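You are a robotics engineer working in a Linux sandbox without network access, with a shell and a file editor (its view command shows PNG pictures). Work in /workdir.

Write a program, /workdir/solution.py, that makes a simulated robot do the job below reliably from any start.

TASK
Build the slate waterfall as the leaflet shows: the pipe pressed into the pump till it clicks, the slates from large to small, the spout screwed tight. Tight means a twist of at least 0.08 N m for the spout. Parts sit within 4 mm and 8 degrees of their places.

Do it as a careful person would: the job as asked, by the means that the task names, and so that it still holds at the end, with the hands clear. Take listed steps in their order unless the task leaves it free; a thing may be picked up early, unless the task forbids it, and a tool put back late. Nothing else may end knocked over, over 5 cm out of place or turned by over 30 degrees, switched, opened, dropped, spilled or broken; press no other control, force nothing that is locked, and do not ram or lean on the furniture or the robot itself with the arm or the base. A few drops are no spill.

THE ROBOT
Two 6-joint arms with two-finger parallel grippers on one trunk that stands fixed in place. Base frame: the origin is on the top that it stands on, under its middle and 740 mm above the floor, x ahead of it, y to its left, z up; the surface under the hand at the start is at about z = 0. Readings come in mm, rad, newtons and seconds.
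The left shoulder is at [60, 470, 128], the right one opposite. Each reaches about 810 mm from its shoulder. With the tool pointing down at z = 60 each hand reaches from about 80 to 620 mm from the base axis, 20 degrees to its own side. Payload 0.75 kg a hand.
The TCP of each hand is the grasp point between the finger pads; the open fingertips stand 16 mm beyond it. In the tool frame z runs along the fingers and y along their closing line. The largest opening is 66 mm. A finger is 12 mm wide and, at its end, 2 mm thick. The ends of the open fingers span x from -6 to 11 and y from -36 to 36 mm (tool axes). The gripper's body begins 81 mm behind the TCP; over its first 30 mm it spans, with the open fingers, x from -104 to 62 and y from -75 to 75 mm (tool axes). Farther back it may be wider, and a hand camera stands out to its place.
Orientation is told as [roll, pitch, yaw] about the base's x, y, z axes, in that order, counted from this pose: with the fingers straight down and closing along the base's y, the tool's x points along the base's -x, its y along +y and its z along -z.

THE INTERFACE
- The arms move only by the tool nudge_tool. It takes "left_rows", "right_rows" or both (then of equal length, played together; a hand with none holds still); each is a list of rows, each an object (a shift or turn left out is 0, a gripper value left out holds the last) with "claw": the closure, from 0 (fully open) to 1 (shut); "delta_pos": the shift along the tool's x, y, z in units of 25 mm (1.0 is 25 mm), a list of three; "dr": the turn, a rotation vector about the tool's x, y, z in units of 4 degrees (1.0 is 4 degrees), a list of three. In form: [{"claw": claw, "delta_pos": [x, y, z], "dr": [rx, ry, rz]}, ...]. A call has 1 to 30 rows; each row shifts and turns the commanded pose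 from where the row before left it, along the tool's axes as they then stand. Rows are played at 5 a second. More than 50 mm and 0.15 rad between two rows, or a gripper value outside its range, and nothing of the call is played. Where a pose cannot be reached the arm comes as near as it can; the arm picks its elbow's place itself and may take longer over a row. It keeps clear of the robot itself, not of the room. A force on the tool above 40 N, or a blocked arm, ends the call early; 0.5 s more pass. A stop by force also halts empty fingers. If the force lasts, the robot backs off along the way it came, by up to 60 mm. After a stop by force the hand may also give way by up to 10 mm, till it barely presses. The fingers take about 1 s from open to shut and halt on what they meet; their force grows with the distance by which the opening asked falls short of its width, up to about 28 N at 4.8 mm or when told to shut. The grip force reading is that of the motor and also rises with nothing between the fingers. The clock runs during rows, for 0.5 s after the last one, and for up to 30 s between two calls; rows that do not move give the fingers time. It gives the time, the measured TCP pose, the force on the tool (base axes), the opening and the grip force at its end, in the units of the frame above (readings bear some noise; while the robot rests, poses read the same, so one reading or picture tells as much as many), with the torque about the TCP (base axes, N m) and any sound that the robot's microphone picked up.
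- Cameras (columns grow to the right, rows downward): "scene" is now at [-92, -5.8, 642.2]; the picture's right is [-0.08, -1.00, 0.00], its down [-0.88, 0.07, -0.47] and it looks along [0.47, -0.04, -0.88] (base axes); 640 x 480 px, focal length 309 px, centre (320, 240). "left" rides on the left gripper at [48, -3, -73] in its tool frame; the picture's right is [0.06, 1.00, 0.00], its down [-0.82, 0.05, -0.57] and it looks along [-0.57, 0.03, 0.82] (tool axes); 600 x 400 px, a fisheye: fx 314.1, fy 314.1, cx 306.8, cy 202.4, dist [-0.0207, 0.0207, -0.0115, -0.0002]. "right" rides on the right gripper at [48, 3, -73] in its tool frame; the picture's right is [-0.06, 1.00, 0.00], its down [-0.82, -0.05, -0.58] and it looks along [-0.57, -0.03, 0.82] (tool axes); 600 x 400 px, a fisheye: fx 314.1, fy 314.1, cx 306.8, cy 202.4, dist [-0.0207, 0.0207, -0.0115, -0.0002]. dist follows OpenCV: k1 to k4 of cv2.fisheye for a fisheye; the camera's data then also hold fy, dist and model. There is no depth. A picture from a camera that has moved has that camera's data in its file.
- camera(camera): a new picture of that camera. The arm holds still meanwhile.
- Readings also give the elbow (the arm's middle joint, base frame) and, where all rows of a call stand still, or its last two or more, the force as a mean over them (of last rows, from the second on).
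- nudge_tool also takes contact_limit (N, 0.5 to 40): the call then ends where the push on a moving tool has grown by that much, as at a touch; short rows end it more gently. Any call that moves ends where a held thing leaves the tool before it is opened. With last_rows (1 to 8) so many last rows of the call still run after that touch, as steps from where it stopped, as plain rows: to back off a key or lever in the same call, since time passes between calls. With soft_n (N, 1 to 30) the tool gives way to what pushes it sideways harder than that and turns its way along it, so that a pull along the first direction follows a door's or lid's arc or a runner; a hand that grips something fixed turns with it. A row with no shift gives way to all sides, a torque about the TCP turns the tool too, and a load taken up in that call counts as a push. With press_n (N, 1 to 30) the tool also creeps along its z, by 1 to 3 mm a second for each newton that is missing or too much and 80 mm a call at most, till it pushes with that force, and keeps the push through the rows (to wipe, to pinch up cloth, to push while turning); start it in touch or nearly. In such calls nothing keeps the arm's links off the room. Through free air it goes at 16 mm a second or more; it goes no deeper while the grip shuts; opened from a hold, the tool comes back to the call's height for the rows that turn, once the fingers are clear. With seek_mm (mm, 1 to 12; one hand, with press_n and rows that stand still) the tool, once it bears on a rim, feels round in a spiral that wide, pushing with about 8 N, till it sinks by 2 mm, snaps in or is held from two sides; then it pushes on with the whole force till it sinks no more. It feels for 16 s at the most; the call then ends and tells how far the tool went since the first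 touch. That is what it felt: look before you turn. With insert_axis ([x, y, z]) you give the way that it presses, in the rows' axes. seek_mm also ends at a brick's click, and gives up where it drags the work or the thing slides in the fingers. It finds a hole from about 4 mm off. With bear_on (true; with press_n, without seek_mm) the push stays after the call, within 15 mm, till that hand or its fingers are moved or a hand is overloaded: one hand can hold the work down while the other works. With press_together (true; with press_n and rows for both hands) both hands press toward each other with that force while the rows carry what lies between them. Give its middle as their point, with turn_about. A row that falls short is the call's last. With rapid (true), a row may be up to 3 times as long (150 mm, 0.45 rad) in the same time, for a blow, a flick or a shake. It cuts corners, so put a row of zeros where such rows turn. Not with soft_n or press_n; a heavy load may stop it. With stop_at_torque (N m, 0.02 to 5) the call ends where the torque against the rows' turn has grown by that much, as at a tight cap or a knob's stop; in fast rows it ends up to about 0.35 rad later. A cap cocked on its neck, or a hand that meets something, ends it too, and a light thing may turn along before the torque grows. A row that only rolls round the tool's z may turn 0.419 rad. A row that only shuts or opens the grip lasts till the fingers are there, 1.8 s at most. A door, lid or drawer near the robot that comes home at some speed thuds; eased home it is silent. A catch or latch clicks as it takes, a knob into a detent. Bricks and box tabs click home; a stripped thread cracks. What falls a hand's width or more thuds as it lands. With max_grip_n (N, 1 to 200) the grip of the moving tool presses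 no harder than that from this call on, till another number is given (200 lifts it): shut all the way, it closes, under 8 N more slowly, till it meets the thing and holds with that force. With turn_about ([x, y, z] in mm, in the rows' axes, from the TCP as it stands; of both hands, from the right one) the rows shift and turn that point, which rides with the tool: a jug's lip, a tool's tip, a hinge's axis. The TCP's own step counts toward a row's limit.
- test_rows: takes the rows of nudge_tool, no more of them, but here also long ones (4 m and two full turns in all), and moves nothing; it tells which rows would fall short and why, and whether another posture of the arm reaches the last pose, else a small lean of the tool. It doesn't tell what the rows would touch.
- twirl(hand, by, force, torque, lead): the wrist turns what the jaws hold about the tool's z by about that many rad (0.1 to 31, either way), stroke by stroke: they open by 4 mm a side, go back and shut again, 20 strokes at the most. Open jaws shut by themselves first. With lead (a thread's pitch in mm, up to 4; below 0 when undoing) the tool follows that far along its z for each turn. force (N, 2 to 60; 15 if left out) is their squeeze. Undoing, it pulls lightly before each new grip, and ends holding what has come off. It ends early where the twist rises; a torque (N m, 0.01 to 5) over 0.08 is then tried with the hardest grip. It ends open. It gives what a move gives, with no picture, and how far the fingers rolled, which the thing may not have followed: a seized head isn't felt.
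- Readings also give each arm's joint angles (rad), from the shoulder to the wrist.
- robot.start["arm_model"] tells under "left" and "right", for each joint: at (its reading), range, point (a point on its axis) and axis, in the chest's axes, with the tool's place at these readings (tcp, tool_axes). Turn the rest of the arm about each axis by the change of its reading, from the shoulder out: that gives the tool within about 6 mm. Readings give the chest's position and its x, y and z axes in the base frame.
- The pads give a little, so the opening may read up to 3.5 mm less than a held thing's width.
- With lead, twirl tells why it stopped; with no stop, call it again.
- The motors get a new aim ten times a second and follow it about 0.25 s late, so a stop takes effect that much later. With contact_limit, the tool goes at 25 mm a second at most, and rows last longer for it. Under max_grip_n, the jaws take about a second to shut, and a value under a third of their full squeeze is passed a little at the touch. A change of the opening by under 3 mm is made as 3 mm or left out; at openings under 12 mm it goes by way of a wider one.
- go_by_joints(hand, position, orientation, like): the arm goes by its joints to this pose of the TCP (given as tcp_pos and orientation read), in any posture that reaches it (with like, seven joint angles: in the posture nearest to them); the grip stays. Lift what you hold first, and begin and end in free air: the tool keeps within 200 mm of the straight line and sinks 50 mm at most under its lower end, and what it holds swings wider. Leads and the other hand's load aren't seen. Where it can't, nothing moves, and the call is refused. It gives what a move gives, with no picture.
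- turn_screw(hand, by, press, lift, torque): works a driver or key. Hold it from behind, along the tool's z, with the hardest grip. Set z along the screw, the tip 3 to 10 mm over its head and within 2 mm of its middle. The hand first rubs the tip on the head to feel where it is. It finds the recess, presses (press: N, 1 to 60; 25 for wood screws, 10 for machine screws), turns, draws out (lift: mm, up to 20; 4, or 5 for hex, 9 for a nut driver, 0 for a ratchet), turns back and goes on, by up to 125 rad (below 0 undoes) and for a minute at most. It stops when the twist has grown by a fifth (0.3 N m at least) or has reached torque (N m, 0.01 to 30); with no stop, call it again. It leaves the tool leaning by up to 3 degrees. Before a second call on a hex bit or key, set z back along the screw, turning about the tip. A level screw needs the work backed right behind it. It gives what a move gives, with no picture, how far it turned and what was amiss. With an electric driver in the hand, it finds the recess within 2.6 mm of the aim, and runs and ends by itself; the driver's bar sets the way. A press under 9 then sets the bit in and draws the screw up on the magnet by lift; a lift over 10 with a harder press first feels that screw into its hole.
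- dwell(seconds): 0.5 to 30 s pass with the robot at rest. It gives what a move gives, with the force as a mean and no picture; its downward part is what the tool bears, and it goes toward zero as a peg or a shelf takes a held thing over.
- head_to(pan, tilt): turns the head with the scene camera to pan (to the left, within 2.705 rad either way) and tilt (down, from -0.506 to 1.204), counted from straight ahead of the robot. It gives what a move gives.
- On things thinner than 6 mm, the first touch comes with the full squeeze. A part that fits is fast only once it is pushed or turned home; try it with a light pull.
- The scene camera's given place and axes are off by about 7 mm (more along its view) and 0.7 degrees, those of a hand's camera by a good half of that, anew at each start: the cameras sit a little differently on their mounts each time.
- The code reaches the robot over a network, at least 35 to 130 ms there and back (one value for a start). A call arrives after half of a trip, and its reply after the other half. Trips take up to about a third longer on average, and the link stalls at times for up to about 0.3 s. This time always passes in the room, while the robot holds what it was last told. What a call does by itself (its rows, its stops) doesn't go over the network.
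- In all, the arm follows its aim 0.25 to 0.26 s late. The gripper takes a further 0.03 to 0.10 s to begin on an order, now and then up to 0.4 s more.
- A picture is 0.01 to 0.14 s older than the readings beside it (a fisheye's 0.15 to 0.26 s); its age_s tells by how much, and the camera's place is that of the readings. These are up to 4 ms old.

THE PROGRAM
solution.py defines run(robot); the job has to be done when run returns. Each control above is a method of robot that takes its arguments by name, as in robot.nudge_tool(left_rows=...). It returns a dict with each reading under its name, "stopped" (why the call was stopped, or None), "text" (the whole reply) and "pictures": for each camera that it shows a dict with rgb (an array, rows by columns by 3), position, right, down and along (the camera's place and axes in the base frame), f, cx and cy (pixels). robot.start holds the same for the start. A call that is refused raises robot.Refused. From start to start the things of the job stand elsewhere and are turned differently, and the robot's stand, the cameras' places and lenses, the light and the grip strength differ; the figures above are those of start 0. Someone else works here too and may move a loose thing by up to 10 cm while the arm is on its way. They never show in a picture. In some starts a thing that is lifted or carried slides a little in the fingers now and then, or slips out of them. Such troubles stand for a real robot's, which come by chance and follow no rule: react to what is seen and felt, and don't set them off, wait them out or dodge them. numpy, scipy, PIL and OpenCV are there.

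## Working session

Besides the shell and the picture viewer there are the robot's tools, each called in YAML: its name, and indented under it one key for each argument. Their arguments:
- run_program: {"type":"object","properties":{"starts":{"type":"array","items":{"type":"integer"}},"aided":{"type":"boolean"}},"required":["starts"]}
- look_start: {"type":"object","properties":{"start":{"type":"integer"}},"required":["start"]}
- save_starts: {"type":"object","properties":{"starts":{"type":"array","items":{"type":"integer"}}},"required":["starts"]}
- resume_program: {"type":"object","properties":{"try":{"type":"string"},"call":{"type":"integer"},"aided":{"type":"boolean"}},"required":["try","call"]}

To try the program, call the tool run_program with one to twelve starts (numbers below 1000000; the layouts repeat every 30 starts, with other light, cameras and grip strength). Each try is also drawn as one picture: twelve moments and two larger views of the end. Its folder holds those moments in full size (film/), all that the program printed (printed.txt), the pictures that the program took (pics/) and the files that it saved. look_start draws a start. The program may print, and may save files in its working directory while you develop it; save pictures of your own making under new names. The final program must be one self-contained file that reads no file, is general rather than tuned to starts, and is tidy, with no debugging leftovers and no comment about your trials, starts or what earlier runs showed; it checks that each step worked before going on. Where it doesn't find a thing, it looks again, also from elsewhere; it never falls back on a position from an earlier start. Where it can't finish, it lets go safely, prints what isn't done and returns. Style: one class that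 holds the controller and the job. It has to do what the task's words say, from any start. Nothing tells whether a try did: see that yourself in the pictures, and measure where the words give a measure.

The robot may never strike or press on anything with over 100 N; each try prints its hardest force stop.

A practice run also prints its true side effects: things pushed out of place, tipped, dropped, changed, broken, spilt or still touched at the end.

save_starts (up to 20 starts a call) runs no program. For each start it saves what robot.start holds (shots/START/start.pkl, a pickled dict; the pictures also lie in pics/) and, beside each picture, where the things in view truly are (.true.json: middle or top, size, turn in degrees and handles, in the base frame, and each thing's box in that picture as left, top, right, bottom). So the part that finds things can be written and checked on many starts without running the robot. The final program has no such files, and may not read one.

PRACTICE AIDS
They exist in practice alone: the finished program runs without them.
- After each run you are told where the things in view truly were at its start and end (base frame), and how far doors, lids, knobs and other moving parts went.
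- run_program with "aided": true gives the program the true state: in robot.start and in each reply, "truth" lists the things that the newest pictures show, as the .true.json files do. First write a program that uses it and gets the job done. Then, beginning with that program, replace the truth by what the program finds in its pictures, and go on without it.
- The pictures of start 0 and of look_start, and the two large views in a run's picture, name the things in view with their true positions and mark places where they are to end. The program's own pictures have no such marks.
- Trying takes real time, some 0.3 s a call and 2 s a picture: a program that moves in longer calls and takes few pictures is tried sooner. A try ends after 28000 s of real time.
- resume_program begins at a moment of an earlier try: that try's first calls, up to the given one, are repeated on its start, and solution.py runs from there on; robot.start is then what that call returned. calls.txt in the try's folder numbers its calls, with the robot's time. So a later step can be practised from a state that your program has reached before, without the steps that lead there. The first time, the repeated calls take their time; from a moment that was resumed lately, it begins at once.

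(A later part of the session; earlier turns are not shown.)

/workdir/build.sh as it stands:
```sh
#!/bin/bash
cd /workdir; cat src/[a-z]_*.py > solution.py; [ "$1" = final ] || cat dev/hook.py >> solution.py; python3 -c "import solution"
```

```bash
cd /workdir && ./build.sh final && wc -l solution.py && awk 'length>120' solution.py | head && python3 -c "import ast;ast.parse(open('solution.py').read())" && grep -nE "open\(|pickle|truth|DEBUG|start 0|trial" solution.py | head; ls runs | tail -3
```

```text
2344 solution.py
082_start348
082_start349
082_start350
```

run_program:
  starts: [351,352,353,354,355,356,357,358]
  aided: false

```text
start 351: the program ran to its end; ended at 2416 s after 2093 calls; force stops 0; side effects: none; picture: runs/083_start351/film.png
truly, at the start (base frame, mm): waterfall basin middle [272.0, 67.0, 28.0], turned -92.0 degrees; cordless pump middle [415.0, 110.0, 17.0], turned -34.0 degrees; filter jacket middle [90.0, 226.0, 13.0], turned 134.0 degrees; basin deck middle [375.0, 317.0, 11.0], turned -89.0 degrees; largest slate middle [248.0, -156.0, 5.0], turned -69.0 degrees; spacer middle [199.0, -253.0, 7.0], turned -81.0 degrees; large slate middle [377.0, -183.0, 5.0], turned -36.0 degrees; spacer middle [93.0, -139.0, 7.0], turned 22.0 degrees; middle slate middle [106.0, 59.0, 5.0], turned -155.0 degrees; spacer middle [380.0, -100.0, 7.0], turned 24.0 degrees; small slate middle [559.0, -289.0, 5.0], turned -16.0 degrees; spacer middle [182.0, -342.0, 7.0], turned -128.0 degrees; smallest slate middle [375.0, -378.0, 5.0], turned 152.0 degrees; plant cup middle [160.0, -140.0, 33.0], turned 98.0 degrees; plant cup middle [542.0, -442.0, 33.0], turned 16.0 degrees; riser pipe middle [222.0, 294.0, 84.0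], turned -91.0 degrees
truly, at the end (base frame, mm): waterfall basin middle [272.0, 67.0, 28.0], turned -92.0 degrees; basin deck middle [273.0, 67.0, 57.0], turned -92.0 degrees; largest slate middle [273.0, 67.0, 72.0], turned -92.0 degrees; large slate middle [272.0, 66.0, 96.0], turned 148.0 degrees; spacer middle [272.0, 67.0, 156.0], turned 35.0 degrees; middle slate middle [272.0, 66.0, 120.0], turned -152.0 degrees; small slate middle [272.0, 67.0, 144.0], turned 107.0 degrees; smallest slate middle [272.0, 66.0, 168.0], turned -1.0 degrees; plant cup middle [315.0, -13.0, 56.0], turned -160.0 degrees; plant cup middle [230.0, 147.0, 56.0], turned 89.0 degrees; spout middle [272.0, 67.0, 189.0], turned 125.0 degrees; tamper head middle [105.0, 685.0, 21.0], turned -90.0 degrees; wiper head middle [5.0, 685.0, 23.0], turned -90.0 degrees; cottage middle [200.0, -635.0, 26.0], turned -90.0 degrees; rake head middle [55.0, 745.0, 22.0], turned -90.0 degrees; cottage roof middle [200.0, -540.0, 16.0], turned -90.0 degrees
The waterfall is built.

start 352: the program ran to its end; ended at 1911 s after 1754 calls; force stops 0; side effects: none; picture: runs/083_start352/film.png
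truly, at the start (base frame, mm): waterfall basin middle [306.0, 61.0, 28.0], turned 10.0 degrees; cordless pump middle [278.0, 439.0, 17.0], turned -151.0 degrees; filter jacket middle [221.0, 261.0, 13.0], turned 76.0 degrees; basin deck middle [443.0, 357.0, 11.0], turned -74.0 degrees; largest slate middle [37.0, -189.0, 5.0], turned 86.0 degrees; spacer middle [447.0, -404.0, 7.0], turned 106.0 degrees; large slate middle [408.0, -188.0, 5.0], turned -115.0 degrees; spacer middle [478.0, -303.0, 7.0], turned -92.0 degrees; middle slate middle [201.0, -169.0, 5.0], turned -85.0 degrees; spacer middle [583.0, -442.0, 7.0], turned 94.0 degrees; small slate middle [212.0, -383.0, 5.0], turned -118.0 degrees; spacer middle [426.0, -450.0, 7.0], turned -94.0 degrees; smallest slate middle [293.0, -258.0, 5.0], turned 80.0 degrees; plant cup middle [507.0, -243.0, 33.0], turned -57.0 degrees; plant cup middle [318.0, -506.0, 33.0], turned 162.0 degrees; riser pipe middle [196.0, 356.0, 84.0], turned -112.0 degrees
truly, at the end (base frame, mm): waterfall basin middle [306.0, 61.0, 28.0], turned 10.0 degrees; basin deck middle [306.0, 61.0, 57.0], turned 11.0 degrees; largest slate middle [306.0, 62.0, 72.0], turned -169.0 degrees; large slate middle [306.0, 61.0, 96.0], turned -109.0 degrees; middle slate middle [307.0, 61.0, 120.0], turned -50.0 degrees; small slate middle [307.0, 62.0, 144.0], turned 30.0 degrees; smallest slate middle [306.0, 62.0, 168.0], turned 99.0 degrees; plant cup middle [374.0, 121.0, 56.0], turned 29.0 degrees; plant cup middle [238.0, 1.0, 56.0], turned 158.0 degrees; spout middle [306.0, 61.0, 189.0], turned 150.0 degrees; wiper head middle [55.0, 635.0, 23.0], turned -90.0 degrees; rake head middle [105.0, 695.0, 22.0], turned -90.0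 degrees; brush head middle [5.0, 695.0, 20.0], turned -90.0 degrees; cottage middle [250.0, -685.0, 26.0], turned -90.0 degrees; cottage roof middle [250.0, -590.0, 16.0], turned -90.0 degrees; green tool handle middle [45.0, 800.0, 8.0], turned -90.0 degrees
The waterfall is built.

start 353: the program ran to its end; ended at 2039 s after 1740 calls; force stops 0; side effects: none; picture: runs/083_start353/film.png
truly, at the start (base frame, mm): waterfall basin middle [305.0, 90.0, 28.0], turned -90.0 degrees; cordless pump middle [313.0, -106.0, 17.0], turned -133.0 degrees; filter jacket middle [238.0, 485.0, 13.0], turned -127.0 degrees; basin deck middle [387.0, 340.0, 11.0], turned -86.0 degrees; largest slate middle [55.0, -215.0, 5.0], turned -130.0 degrees; spacer middle [324.0, -269.0, 7.0], turned 88.0 degrees; large slate middle [552.0, -337.0, 5.0], turned 59.0 degrees; spacer middle [333.0, -180.0, 7.0], turned 160.0 degrees; middle slate middle [108.0, 120.0, 5.0], turned 112.0 degrees; spacer middle [422.0, -363.0, 7.0], turned -160.0 degrees; small slate middle [446.0, -45.0, 5.0], turned -37.0 degrees; spacer middle [449.0, 61.0, 7.0], turned -154.0 degrees; smallest slate middle [218.0, -302.0, 5.0], turned 120.0 degrees; plant cup middle [415.0, -186.0, 33.0], turned 40.0 degrees; plant cup middle [212.0, -95.0, 33.0], turned -178.0 degrees; riser pipe middle [204.0, 371.0, 84.0], turned -112.0 degrees
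truly, at the end (base frame, mm): waterfall basin middle [305.0, 90.0, 28.0], turned -90.0 degrees; basin deck middle [306.0, 90.0, 57.0], turned -90.0 degrees; largest slate middle [305.0, 90.0, 72.0], turned 89.0 degrees; large slate middle [305.0, 90.0, 96.0], turned 151.0 degrees; middle slate middle [305.0, 90.0, 120.0], turned -150.0 degrees; small slate middle [305.0, 90.0, 144.0], turned 110.0 degrees; spacer middle [305.0, 90.0, 156.0], turned -110.0 degrees; smallest slate middle [305.0, 89.0, 168.0], turned 1.0 degrees; plant cup middle [259.0, 167.0, 56.0], turned -61.0 degrees; plant cup middle [352.0, 12.0, 56.0], turned 169.0 degrees; spout middle [305.0, 90.0, 189.0], turned 95.0 degrees; wiper head middle [55.0, 735.0, 23.0], turned -90.0 degrees; rake head middle [105.0, 795.0, 22.0], turned -90.0 degrees; brush head middle [5.0, 795.0, 20.0], turned -90.0 degrees; cottage middle [250.0, -585.0, 26.0], turned -90.0 degrees; cottage roof middle [250.0, -490.0, 16.0], turned -90.0 degrees
The waterfall is built.

start 354: the program ran to its end; ended at 1972 s after 1541 calls; force stops 0; side effects: none; picture: runs/083_start354/film.png
truly, at the start (base frame, mm): waterfall basin middle [299.0, 84.0, 28.0], turned -76.0 degrees; cordless pump middle [282.0, 303.0, 17.0], turned -61.0 degrees; filter jacket middle [84.0, 97.0, 13.0], turned -172.0 degrees; basin deck middle [452.0, 332.0, 11.0], turned -3.0 degrees; largest slate middle [172.0, -163.0, 5.0], turned -165.0 degrees; spacer middle [475.0, -68.0, 7.0], turned 44.0 degrees; large slate middle [599.0, -305.0, 5.0], turned 53.0 degrees; spacer middle [411.0, -476.0, 7.0], turned -19.0 degrees; middle slate middle [442.0, -151.0, 5.0], turned 58.0 degrees; spacer middle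 [273.0, -236.0, 7.0], turned 168.0 degrees; small slate middle [337.0, -147.0, 5.0], turned 8.0 degrees; spacer middle [468.0, -385.0, 7.0], turned 89.0 degrees; smallest slate middle [174.0, -256.0, 5.0], turned 49.0 degrees; plant cup middle [447.0, -331.0, 33.0], turned -161.0 degrees; plant cup middle [254.0, -297.0, 33.0], turned -50.0 degrees; riser pipe middle [160.0, 271.0, 84.0], turned -95.0 degrees
truly, at the end (base frame, mm): waterfall basin middle [299.0, 83.0, 28.0], turned -76.0 degrees; basin deck middle [299.0, 84.0, 57.0], turned 104.0 degrees; largest slate middle [298.0, 84.0, 72.0], turned 104.0 degrees; spacer middle [298.0, 83.0, 156.0], turned 57.0 degrees; large slate middle [299.0, 83.0, 96.0], turned -16.0 degrees; middle slate middle [299.0, 83.0, 120.0], turned 43.0 degrees; small slate middle [298.0, 83.0, 144.0], turned -55.0 degrees; smallest slate middle [298.0, 83.0, 168.0], turned 12.0 degrees; plant cup middle [235.0, 148.0, 56.0], turned 155.0 degrees; plant cup middle [363.0, 20.0, 56.0], turned -49.0 degrees; spout middle [299.0, 83.0, 189.0], turned -23.0 degrees; wiper head middle [55.0, 635.0, 23.0], turned -90.0 degrees; rake head middle [105.0, 695.0, 22.0], turned -90.0 degrees; brush head middle [5.0, 695.0, 20.0], turned -90.0 degrees; spade head middle [205.0, 695.0, 26.0], turned -90.0 degrees; cottage middle [250.0, -685.0, 26.0], turned -90.0 degrees
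The waterfall is built.

start 355: the program ran to its end; ended at 2025 s after 1631 calls; force stops 0; side effects: none; picture: runs/083_start355/film.png
truly, at the start (base frame, mm): waterfall basin middle [345.0, 80.0, 28.0], turned -96.0 degrees; cordless pump middle [67.0, 181.0, 17.0], turned 25.0 degrees; filter jacket middle [144.0, 327.0, 13.0], turned 79.0 degrees; basin deck middle [414.0, 354.0, 11.0], turned 90.0 degrees; largest slate middle [137.0, 46.0, 5.0], turned 26.0 degrees; spacer middle [396.0, -88.0, 7.0], turned 176.0 degrees; large slate middle [313.0, -86.0, 5.0], turned 175.0 degrees; spacer middle [408.0, -187.0, 7.0], turned 105.0 degrees; middle slate middle [251.0, 292.0, 5.0], turned -18.0 degrees; spacer middle [472.0, 92.0, 7.0], turned 145.0 degrees; small slate middle [139.0, -140.0, 5.0], turned -27.0 degrees; spacer middle [318.0, -176.0, 7.0], turned 128.0 degrees; smallest slate middle [96.0, -249.0, 5.0], turned -130.0 degrees; plant cup middle [473.0, -186.0, 33.0], turned 104.0 degrees; plant cup middle [277.0, -363.0, 33.0], turned -61.0 degrees; riser pipe middle [272.0, 479.0, 84.0], turned -81.0 degrees
truly, at the end (base frame, mm): waterfall basin middle [345.0, 80.0, 28.0], turned -96.0 degrees; basin deck middle [345.0, 80.0, 57.0], turned 84.0 degrees; largest slate middle [346.0, 80.0, 72.0], turned 83.0 degrees; large slate middle [346.0, 80.0, 96.0], turned 142.0 degrees; middle slate middle [346.0, 80.0, 120.0], turned 22.0 degrees; spacer middle [346.0, 79.0, 156.0], turned 107.0 degrees; small slate middle [346.0, 79.0, 144.0], turned -74.0 degrees; smallest slate middle [346.0, 79.0, 168.0], turned -10.0 degrees; plant cup middle [382.0, -2.0, 56.0], turned -174.0 degrees; plant cup middle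 [308.0, 163.0, 56.0], turned 172.0 degrees; spout middle [346.0, 80.0, 189.0], turned 48.0 degrees; wiper head middle [55.0, 735.0, 23.0], turned -90.0 degrees; cottage middle [250.0, -585.0, 26.0], turned -90.0 degrees; brush head middle [5.0, 795.0, 20.0], turned -90.0 degrees; cottage roof middle [250.0, -490.0, 16.0], turned -90.0 degrees; fir trunk middle [335.0, -595.0, 34.0], turned -90.0 degrees
The waterfall is built.

start 356: the program ran to its end; ended at 1824 s after 1399 calls; force stops 0; side effects: none; picture: runs/083_start356/film.png
truly, at the start (base frame, mm): waterfall basin middle [305.0, -10.0, 28.0], turned -90.0 degrees; cordless pump middle [220.0, -163.0, 17.0], turned -84.0 degrees; filter jacket middle [157.0, -1.0, 13.0], turned 104.0 degrees; basin deck middle [369.0, 233.0, 11.0], turned -179.0 degrees; largest slate middle [72.0, -211.0, 5.0], turned 17.0 degrees; spacer middle [382.0, -178.0, 7.0], turned -75.0 degrees; large slate middle [437.0, -71.0, 5.0], turned -78.0 degrees; spacer middle [285.0, -446.0, 7.0], turned 153.0 degrees; middle slate middle [285.0, -224.0, 5.0], turned -83.0 degrees; spacer middle [536.0, -270.0, 7.0], turned -136.0 degrees; small slate middle [376.0, -280.0, 5.0], turned -1.0 degrees; spacer middle [411.0, -226.0, 7.0], turned -105.0 degrees; smallest slate middle [168.0, -102.0, 5.0], turned -10.0 degrees; plant cup middle [495.0, -479.0, 33.0], turned -131.0 degrees; plant cup middle [456.0, -337.0, 33.0], turned 150.0 degrees; riser pipe middle [289.0, 375.0, 84.0], turned -73.0 degrees
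truly, at the end (base frame, mm): waterfall basin middle [305.0, -10.0, 28.0], turned -90.0 degrees; basin deck middle [306.0, -10.0, 57.0], turned -90.0 degrees; largest slate middle [305.0, -9.0, 72.0], turned -92.0 degrees; large slate middle [305.0, -9.0, 96.0], turned -30.0 degrees; middle slate middle [305.0, -10.0, 120.0], turned -151.0 degrees; small slate middle [305.0, -10.0, 144.0], turned 110.0 degrees; smallest slate middle [306.0, -10.0, 168.0], turned 0.0 degrees; plant cup middle [352.0, -88.0, 56.0], turned 4.0 degrees; plant cup middle [260.0, 68.0, 56.0], turned -167.0 degrees; spout middle [305.0, -10.0, 189.0], turned -176.0 degrees; wiper head middle [55.0, 635.0, 23.0], turned -90.0 degrees; rake head middle [105.0, 695.0, 22.0], turned -90.0 degrees; spade head middle [205.0, 695.0, 26.0], turned -90.0 degrees; brush head middle [5.0, 695.0, 20.0], turned -90.0 degrees; cottage middle [250.0, -685.0, 26.0], turned -90.0 degrees; cottage roof middle [250.0, -590.0, 16.0], turned -90.0 degrees
The waterfall is built.

start 357: the program ran to its end; ended at 648 s after 489 calls; force stops 0; side effects: none; picture: runs/083_start357/film.png
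truly, at the start (base frame, mm): waterfall basin middle [247.0, -31.0, 28.0], turned -3.0 degrees; cordless pump middle [421.0, 80.0, 17.0], turned 89.0 degrees; filter jacket middle [219.0, 371.0, 13.0], turned -143.0 degrees; basin deck middle [377.0, 305.0, 11.0], turned -88.0 degrees; largest slate middle [120.0, -180.0, 5.0], turned -10.0 degrees; spacer middle [467.0, -400.0, 7.0], turned 117.0 degrees; large slate middle [444.0, -108.0, 5.0], turned -84.0 degrees; spacer middle [233.0, -280.0, 7.0], turned 16.0 degrees; middle slate middle [323.0, -201.0, 5.0], turned 172.0 degrees; spacer middle [390.0, -290.0, 7.0], turned 171.0 degrees; small slate middle [475.0, -485.0, 5.0], turned -151.0 degrees; spacer middle [336.0, -440.0, 7.0], turned -174.0 degrees; smallest slate middle [461.0, -317.0, 5.0], turned 79.0 degrees; plant cup middle [240.0, -413.0, 33.0], turned -154.0 degrees; plant cup middle [391.0, -398.0, 33.0], turned -137.0 degrees; riser pipe middle [247.0, 262.0, 84.0], turned -103.0 degrees
truly, at the end (base frame, mm): waterfall basin middle [247.0, -31.0, 28.0], turned -3.0 degrees; cordless pump middle [247.0, -31.0, 23.0], turned -3.0 degrees; filter jacket middle [246.0, -32.0, 25.0], turned -3.0 degrees; basin deck middle [377.0, 305.0, 11.0], turned -88.0 degrees; largest slate middle [120.0, -180.0, 5.0], turned -10.0 degrees; spacer middle [467.0, -400.0, 7.0], turned 117.0 degrees; large slate middle [444.0, -108.0, 5.0], turned -84.0 degrees; spacer middle [233.0, -280.0, 7.0], turned 16.0 degrees; middle slate middle [323.0, -201.0, 5.0], turned 172.0 degrees; spacer middle [390.0, -290.0, 7.0], turned 171.0 degrees; small slate middle [475.0, -485.0, 5.0], turned -151.0 degrees; spacer middle [336.0, -440.0, 7.0], turned -174.0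 degrees; smallest slate middle [461.0, -317.0, 5.0], turned 79.0 degrees; plant cup middle [240.0, -413.0, 33.0], turned -154.0 degrees; plant cup middle [391.0, -398.0, 33.0], turned -137.0 degrees; riser pipe middle [259.0, 183.0, 9.0], turned 127.0 degrees
the pipe doesn't go back into its stand
not done: pipe
not done: deck
not done: cup
not done: cup
not done: largest slate
not done: spacer
not done: large slate
not done: spacer
not done: middle slate
not done: spacer
not done: small slate
not done: spacer
not done: smallest slate
not done: spout

start 358: the program ran to its end; ended at 2126 s after 1555 calls; force stops 0; side effects: none; picture: runs/083_start358/film.png
truly, at the start (base frame, mm): waterfall basin middle [256.0, 133.0, 28.0], turned -174.0 degrees; cordless pump middle [249.0, 334.0, 17.0], turned -160.0 degrees; filter jacket middle [149.0, 318.0, 13.0], turned -161.0 degrees; basin deck middle [389.0, 430.0, 11.0], turned -102.0 degrees; largest slate middle [135.0, -5.0, 5.0], turned 178.0 degrees; spacer middle [564.0, -40.0, 7.0], turned 39.0 degrees; large slate middle [157.0, -266.0, 5.0], turned 24.0 degrees; spacer middle [253.0, -55.0, 7.0], turned 171.0 degrees; middle slate middle [447.0, 171.0, 5.0], turned -90.0 degrees; spacer middle [421.0, 50.0, 7.0], turned -88.0 degrees; small slate middle [587.0, -181.0, 5.0], turned 118.0 degrees; spacer middle [321.0, -282.0, 7.0], turned -127.0 degrees; smallest slate middle [85.0, -104.0, 5.0], turned -179.0 degrees; plant cup middle [476.0, -28.0, 33.0], turned 17.0 degrees; plant cup middle [400.0, -53.0, 33.0], turned 9.0 degrees; riser pipe middle [243.0, 589.0, 84.0], turned -71.0 degrees
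truly, at the end (base frame, mm): waterfall basin middle [256.0, 132.0, 28.0], turned -174.0 degrees; basin deck middle [256.0, 132.0, 57.0], turned -175.0 degrees; largest slate middle [256.0, 133.0, 72.0], turned -174.0 degrees; large slate middle [256.0, 133.0, 96.0], turned -113.0 degrees; middle slate middle [256.0, 132.0, 120.0], turned -54.0 degrees; small slate middle [255.0, 132.0, 144.0], turned -154.0 degrees; smallest slate middle [256.0, 132.0, 168.0], turned 96.0 degrees; plant cup middle [182.0, 79.0, 56.0], turned 22.0 degrees; plant cup middle [329.0, 186.0, 56.0], turned -61.0 degrees; spout middle [256.0, 132.0, 189.0], turned 112.0 degrees; pipe holder middle [243.0, 589.0, 15.0], turned -71.0 degrees; wiper head middle [55.0, 835.0, 23.0], turned -90.0 degrees; garden base middle [305.0, -680.0, 12.0], turned -90.0 degrees; cottage middle [250.0, -485.0, 26.0], turned -90.0 degrees; brush head middle [5.0, 895.0, 20.0], turned -90.0 degrees; fir trunk middle [335.0, -495.0, 34.0], turned -90.0 degrees
The waterfall is built.
```

View /workdir/runs/083_start357/film.png

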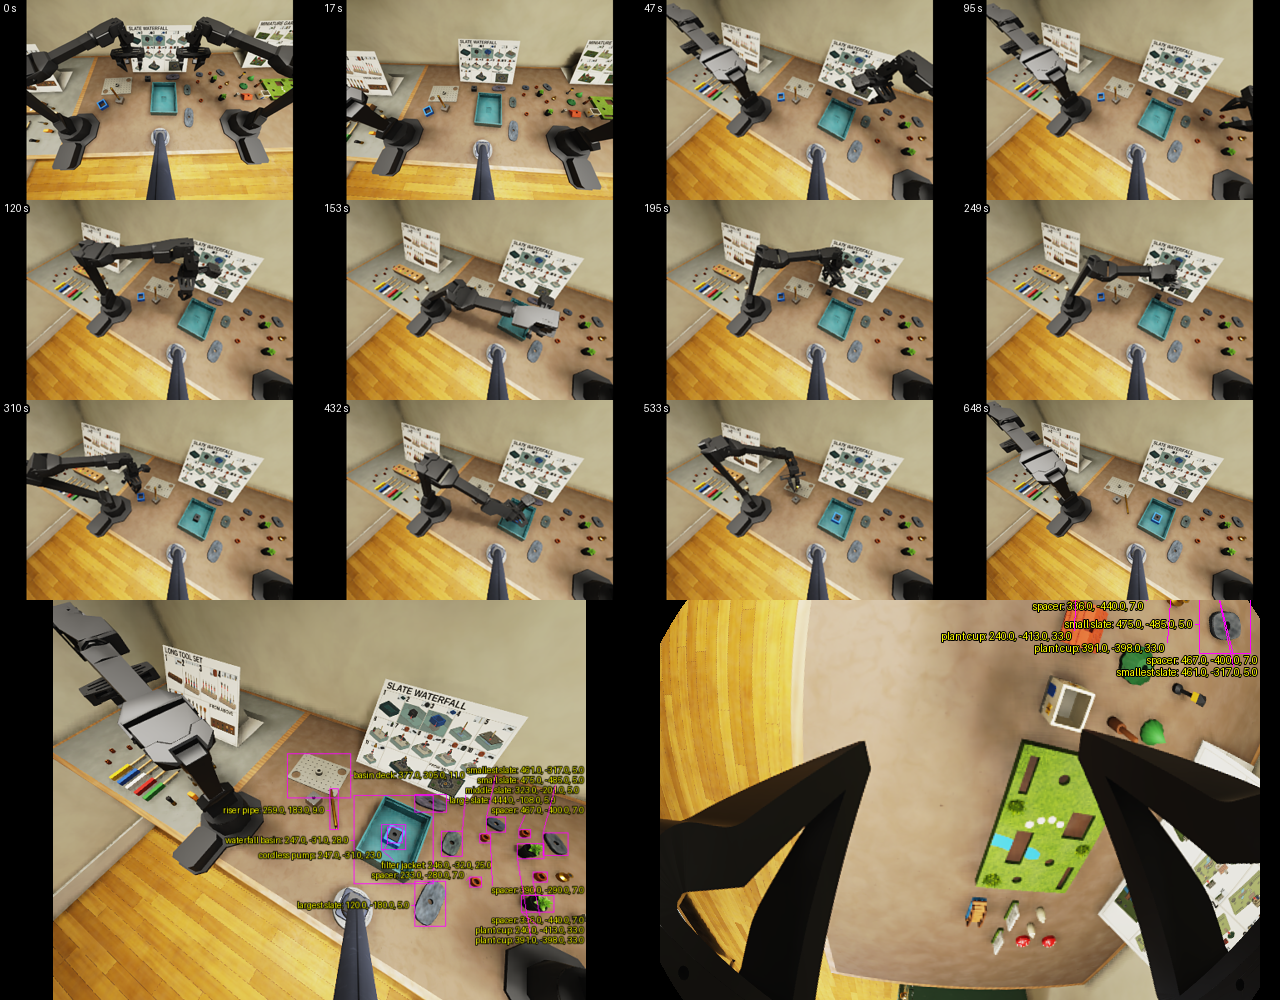

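```bash
cd /workdir && ls runs/083_start357 && ls runs/083_start357/pics | wc -l && cat runs/083_start357/printed.txt | head -30; wc -l runs/083_start357/calls.txt; cut -c1-230 runs/083_start357/calls.txt | tail -n 260 | head -150
```

```text
calls.txt
film
film.png
pics
printed.txt
solution.py
152
the pipe doesn't go back into its stand
not done: pipe
not done: deck
not done: cup
not done: cup
not done: largest slate
not done: spacer
not done: large slate
not done: spacer
not done: middle slate
not done: spacer
not done: small slate
not done: spacer
not done: smallest slate
not done: spout
489 runs/083_start357/calls.txt
230 369.2 s dwell
231 369.3 s camera
232 373.7 s nudge_tool
233 374.8 s dwell
234 374.9 s camera
235 380.8 s nudge_tool
236 381.8 s dwell
237 381.9 s camera
238 387.2 s nudge_tool
239 388.4 s dwell
240 388.5 s camera
241 392.8 s nudge_tool
242 394.6 s nudge_tool
243 395.4 s go_by_joints
244 396.4 s dwell
245 396.5 s camera
246 399.3 s nudge_tool
247 400.1 s nudge_tool
248 400.9 s nudge_tool
249 401.7 s nudge_tool
250 402.5 s nudge_tool
251 403.2 s nudge_tool
252 404.1 s nudge_tool
253 404.8 s nudge_tool
254 406.2 s nudge_tool
255 407.5 s dwell
256 409.7 s nudge_tool
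257 410.8 s dwell
258 410.9 s camera
259 417.6 s nudge_tool
260 418.6 s nudge_tool
261 419.4 s go_by_joints
262 420.4 s dwell
263 420.5 s camera
264 422.4 s nudge_tool
265 423.5 s dwell
266 423.6 s camera
267 424.4 s nudge_tool
268 425.2 s nudge_tool
269 426.1 s nudge_tool
270 426.9 s nudge_tool
271 427.7 s nudge_tool
272 428.5 s nudge_tool
273 429.3 s nudge_tool
274 430.1 s nudge_tool
275 430.8 s nudge_tool
276 431.6 s nudge_tool
277 432.4 s nudge_tool
278 433.5 s dwell
279 433.6 s camera
280 435.5 s nudge_tool
281 436.2 s go_by_joints
282 437.8 s nudge_tool
283 438.9 s dwell
284 439.0 s camera
285 439.9 s nudge_tool
286 440.7 s nudge_tool
287 441.5 s nudge_tool
288 442.3 s nudge_tool
289 443.1 s nudge_tool
290 443.9 s nudge_tool
291 444.7 s nudge_tool
292 445.5 s nudge_tool
293 446.3 s nudge_tool
294 447.0 s nudge_tool
295 448.1 s dwell
296 448.2 s camera
297 450.1 s nudge_tool
298 450.9 s go_by_joints
299 452.5 s nudge_tool
300 453.5 s dwell
301 453.6 s camera
302 454.5 s nudge_tool
303 455.3 s nudge_tool
304 456.1 s nudge_tool
305 456.9 s nudge_tool
306 457.7 s nudge_tool
307 458.5 s nudge_tool
308 459.3 s nudge_tool
309 460.1 s nudge_tool
310 460.8 s nudge_tool
311 461.6 s nudge_tool
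312 462.7 s dwell
313 462.8 s camera
314 464.6 s nudge_tool
315 465.4 s go_by_joints
316 467.2 s nudge_tool
317 468.0 s go_by_joints
318 474.9 s nudge_tool
319 475.8 s nudge_tool
320 476.6 s go_by_joints
321 477.7 s dwell
322 477.8 s camera
323 479.6 s nudge_tool
324 480.4 s nudge_tool
325 481.2 s nudge_tool
326 482.0 s nudge_tool
327 482.8 s nudge_tool
328 483.6 s nudge_tool
329 484.4 s nudge_tool
330 485.2 s nudge_tool
331 486.0 s nudge_tool
332 486.7 s nudge_tool
333 487.5 s nudge_tool
334 488.6 s dwell
335 488.7 s camera
336 490.5 s nudge_tool
337 492.3 s nudge_tool
338 493.1 s go_by_joints
339 494.7 s nudge_tool
340 495.5 s go_by_joints
341 496.6 s dwell
342 496.6 s camera
343 498.5 s nudge_tool
344 499.3 s nudge_tool
345 500.3 s nudge_tool
346 501.1 s nudge_tool
347 501.9 s nudge_tool
348 502.7 s nudge_tool
349 503.5 s nudge_tool
350 504.3 s nudge_tool
351 505.1 s nudge_tool
352 505.9 s nudge_tool
353 506.6 s nudge_tool
354 507.7 s dwell
355 507.8 s camera
356 509.6 s nudge_tool
357 511.4 s nudge_tool
358 513.2 s nudge_tool
359 514.0 s go_by_joints
360 515.6 s nudge_tool
361 516.4 s go_by_joints
362 517.5 s dwell
363 517.5 s camera
364 519.4 s nudge_tool
365 520.2 s nudge_tool
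366 521.2 s nudge_tool
367 522.0 s nudge_tool
368 522.8 s nudge_tool
369 523.6 s nudge_tool
370 524.4 s nudge_tool
371 525.2 s nudge_tool
372 526.0 s nudge_tool
373 526.8 s nudge_tool
374 527.6 s nudge_tool
375 528.4 s nudge_tool
376 529.5 s dwell
377 529.5 s camera
378 531.4 s nudge_tool
379 533.2 s nudge_tool
```

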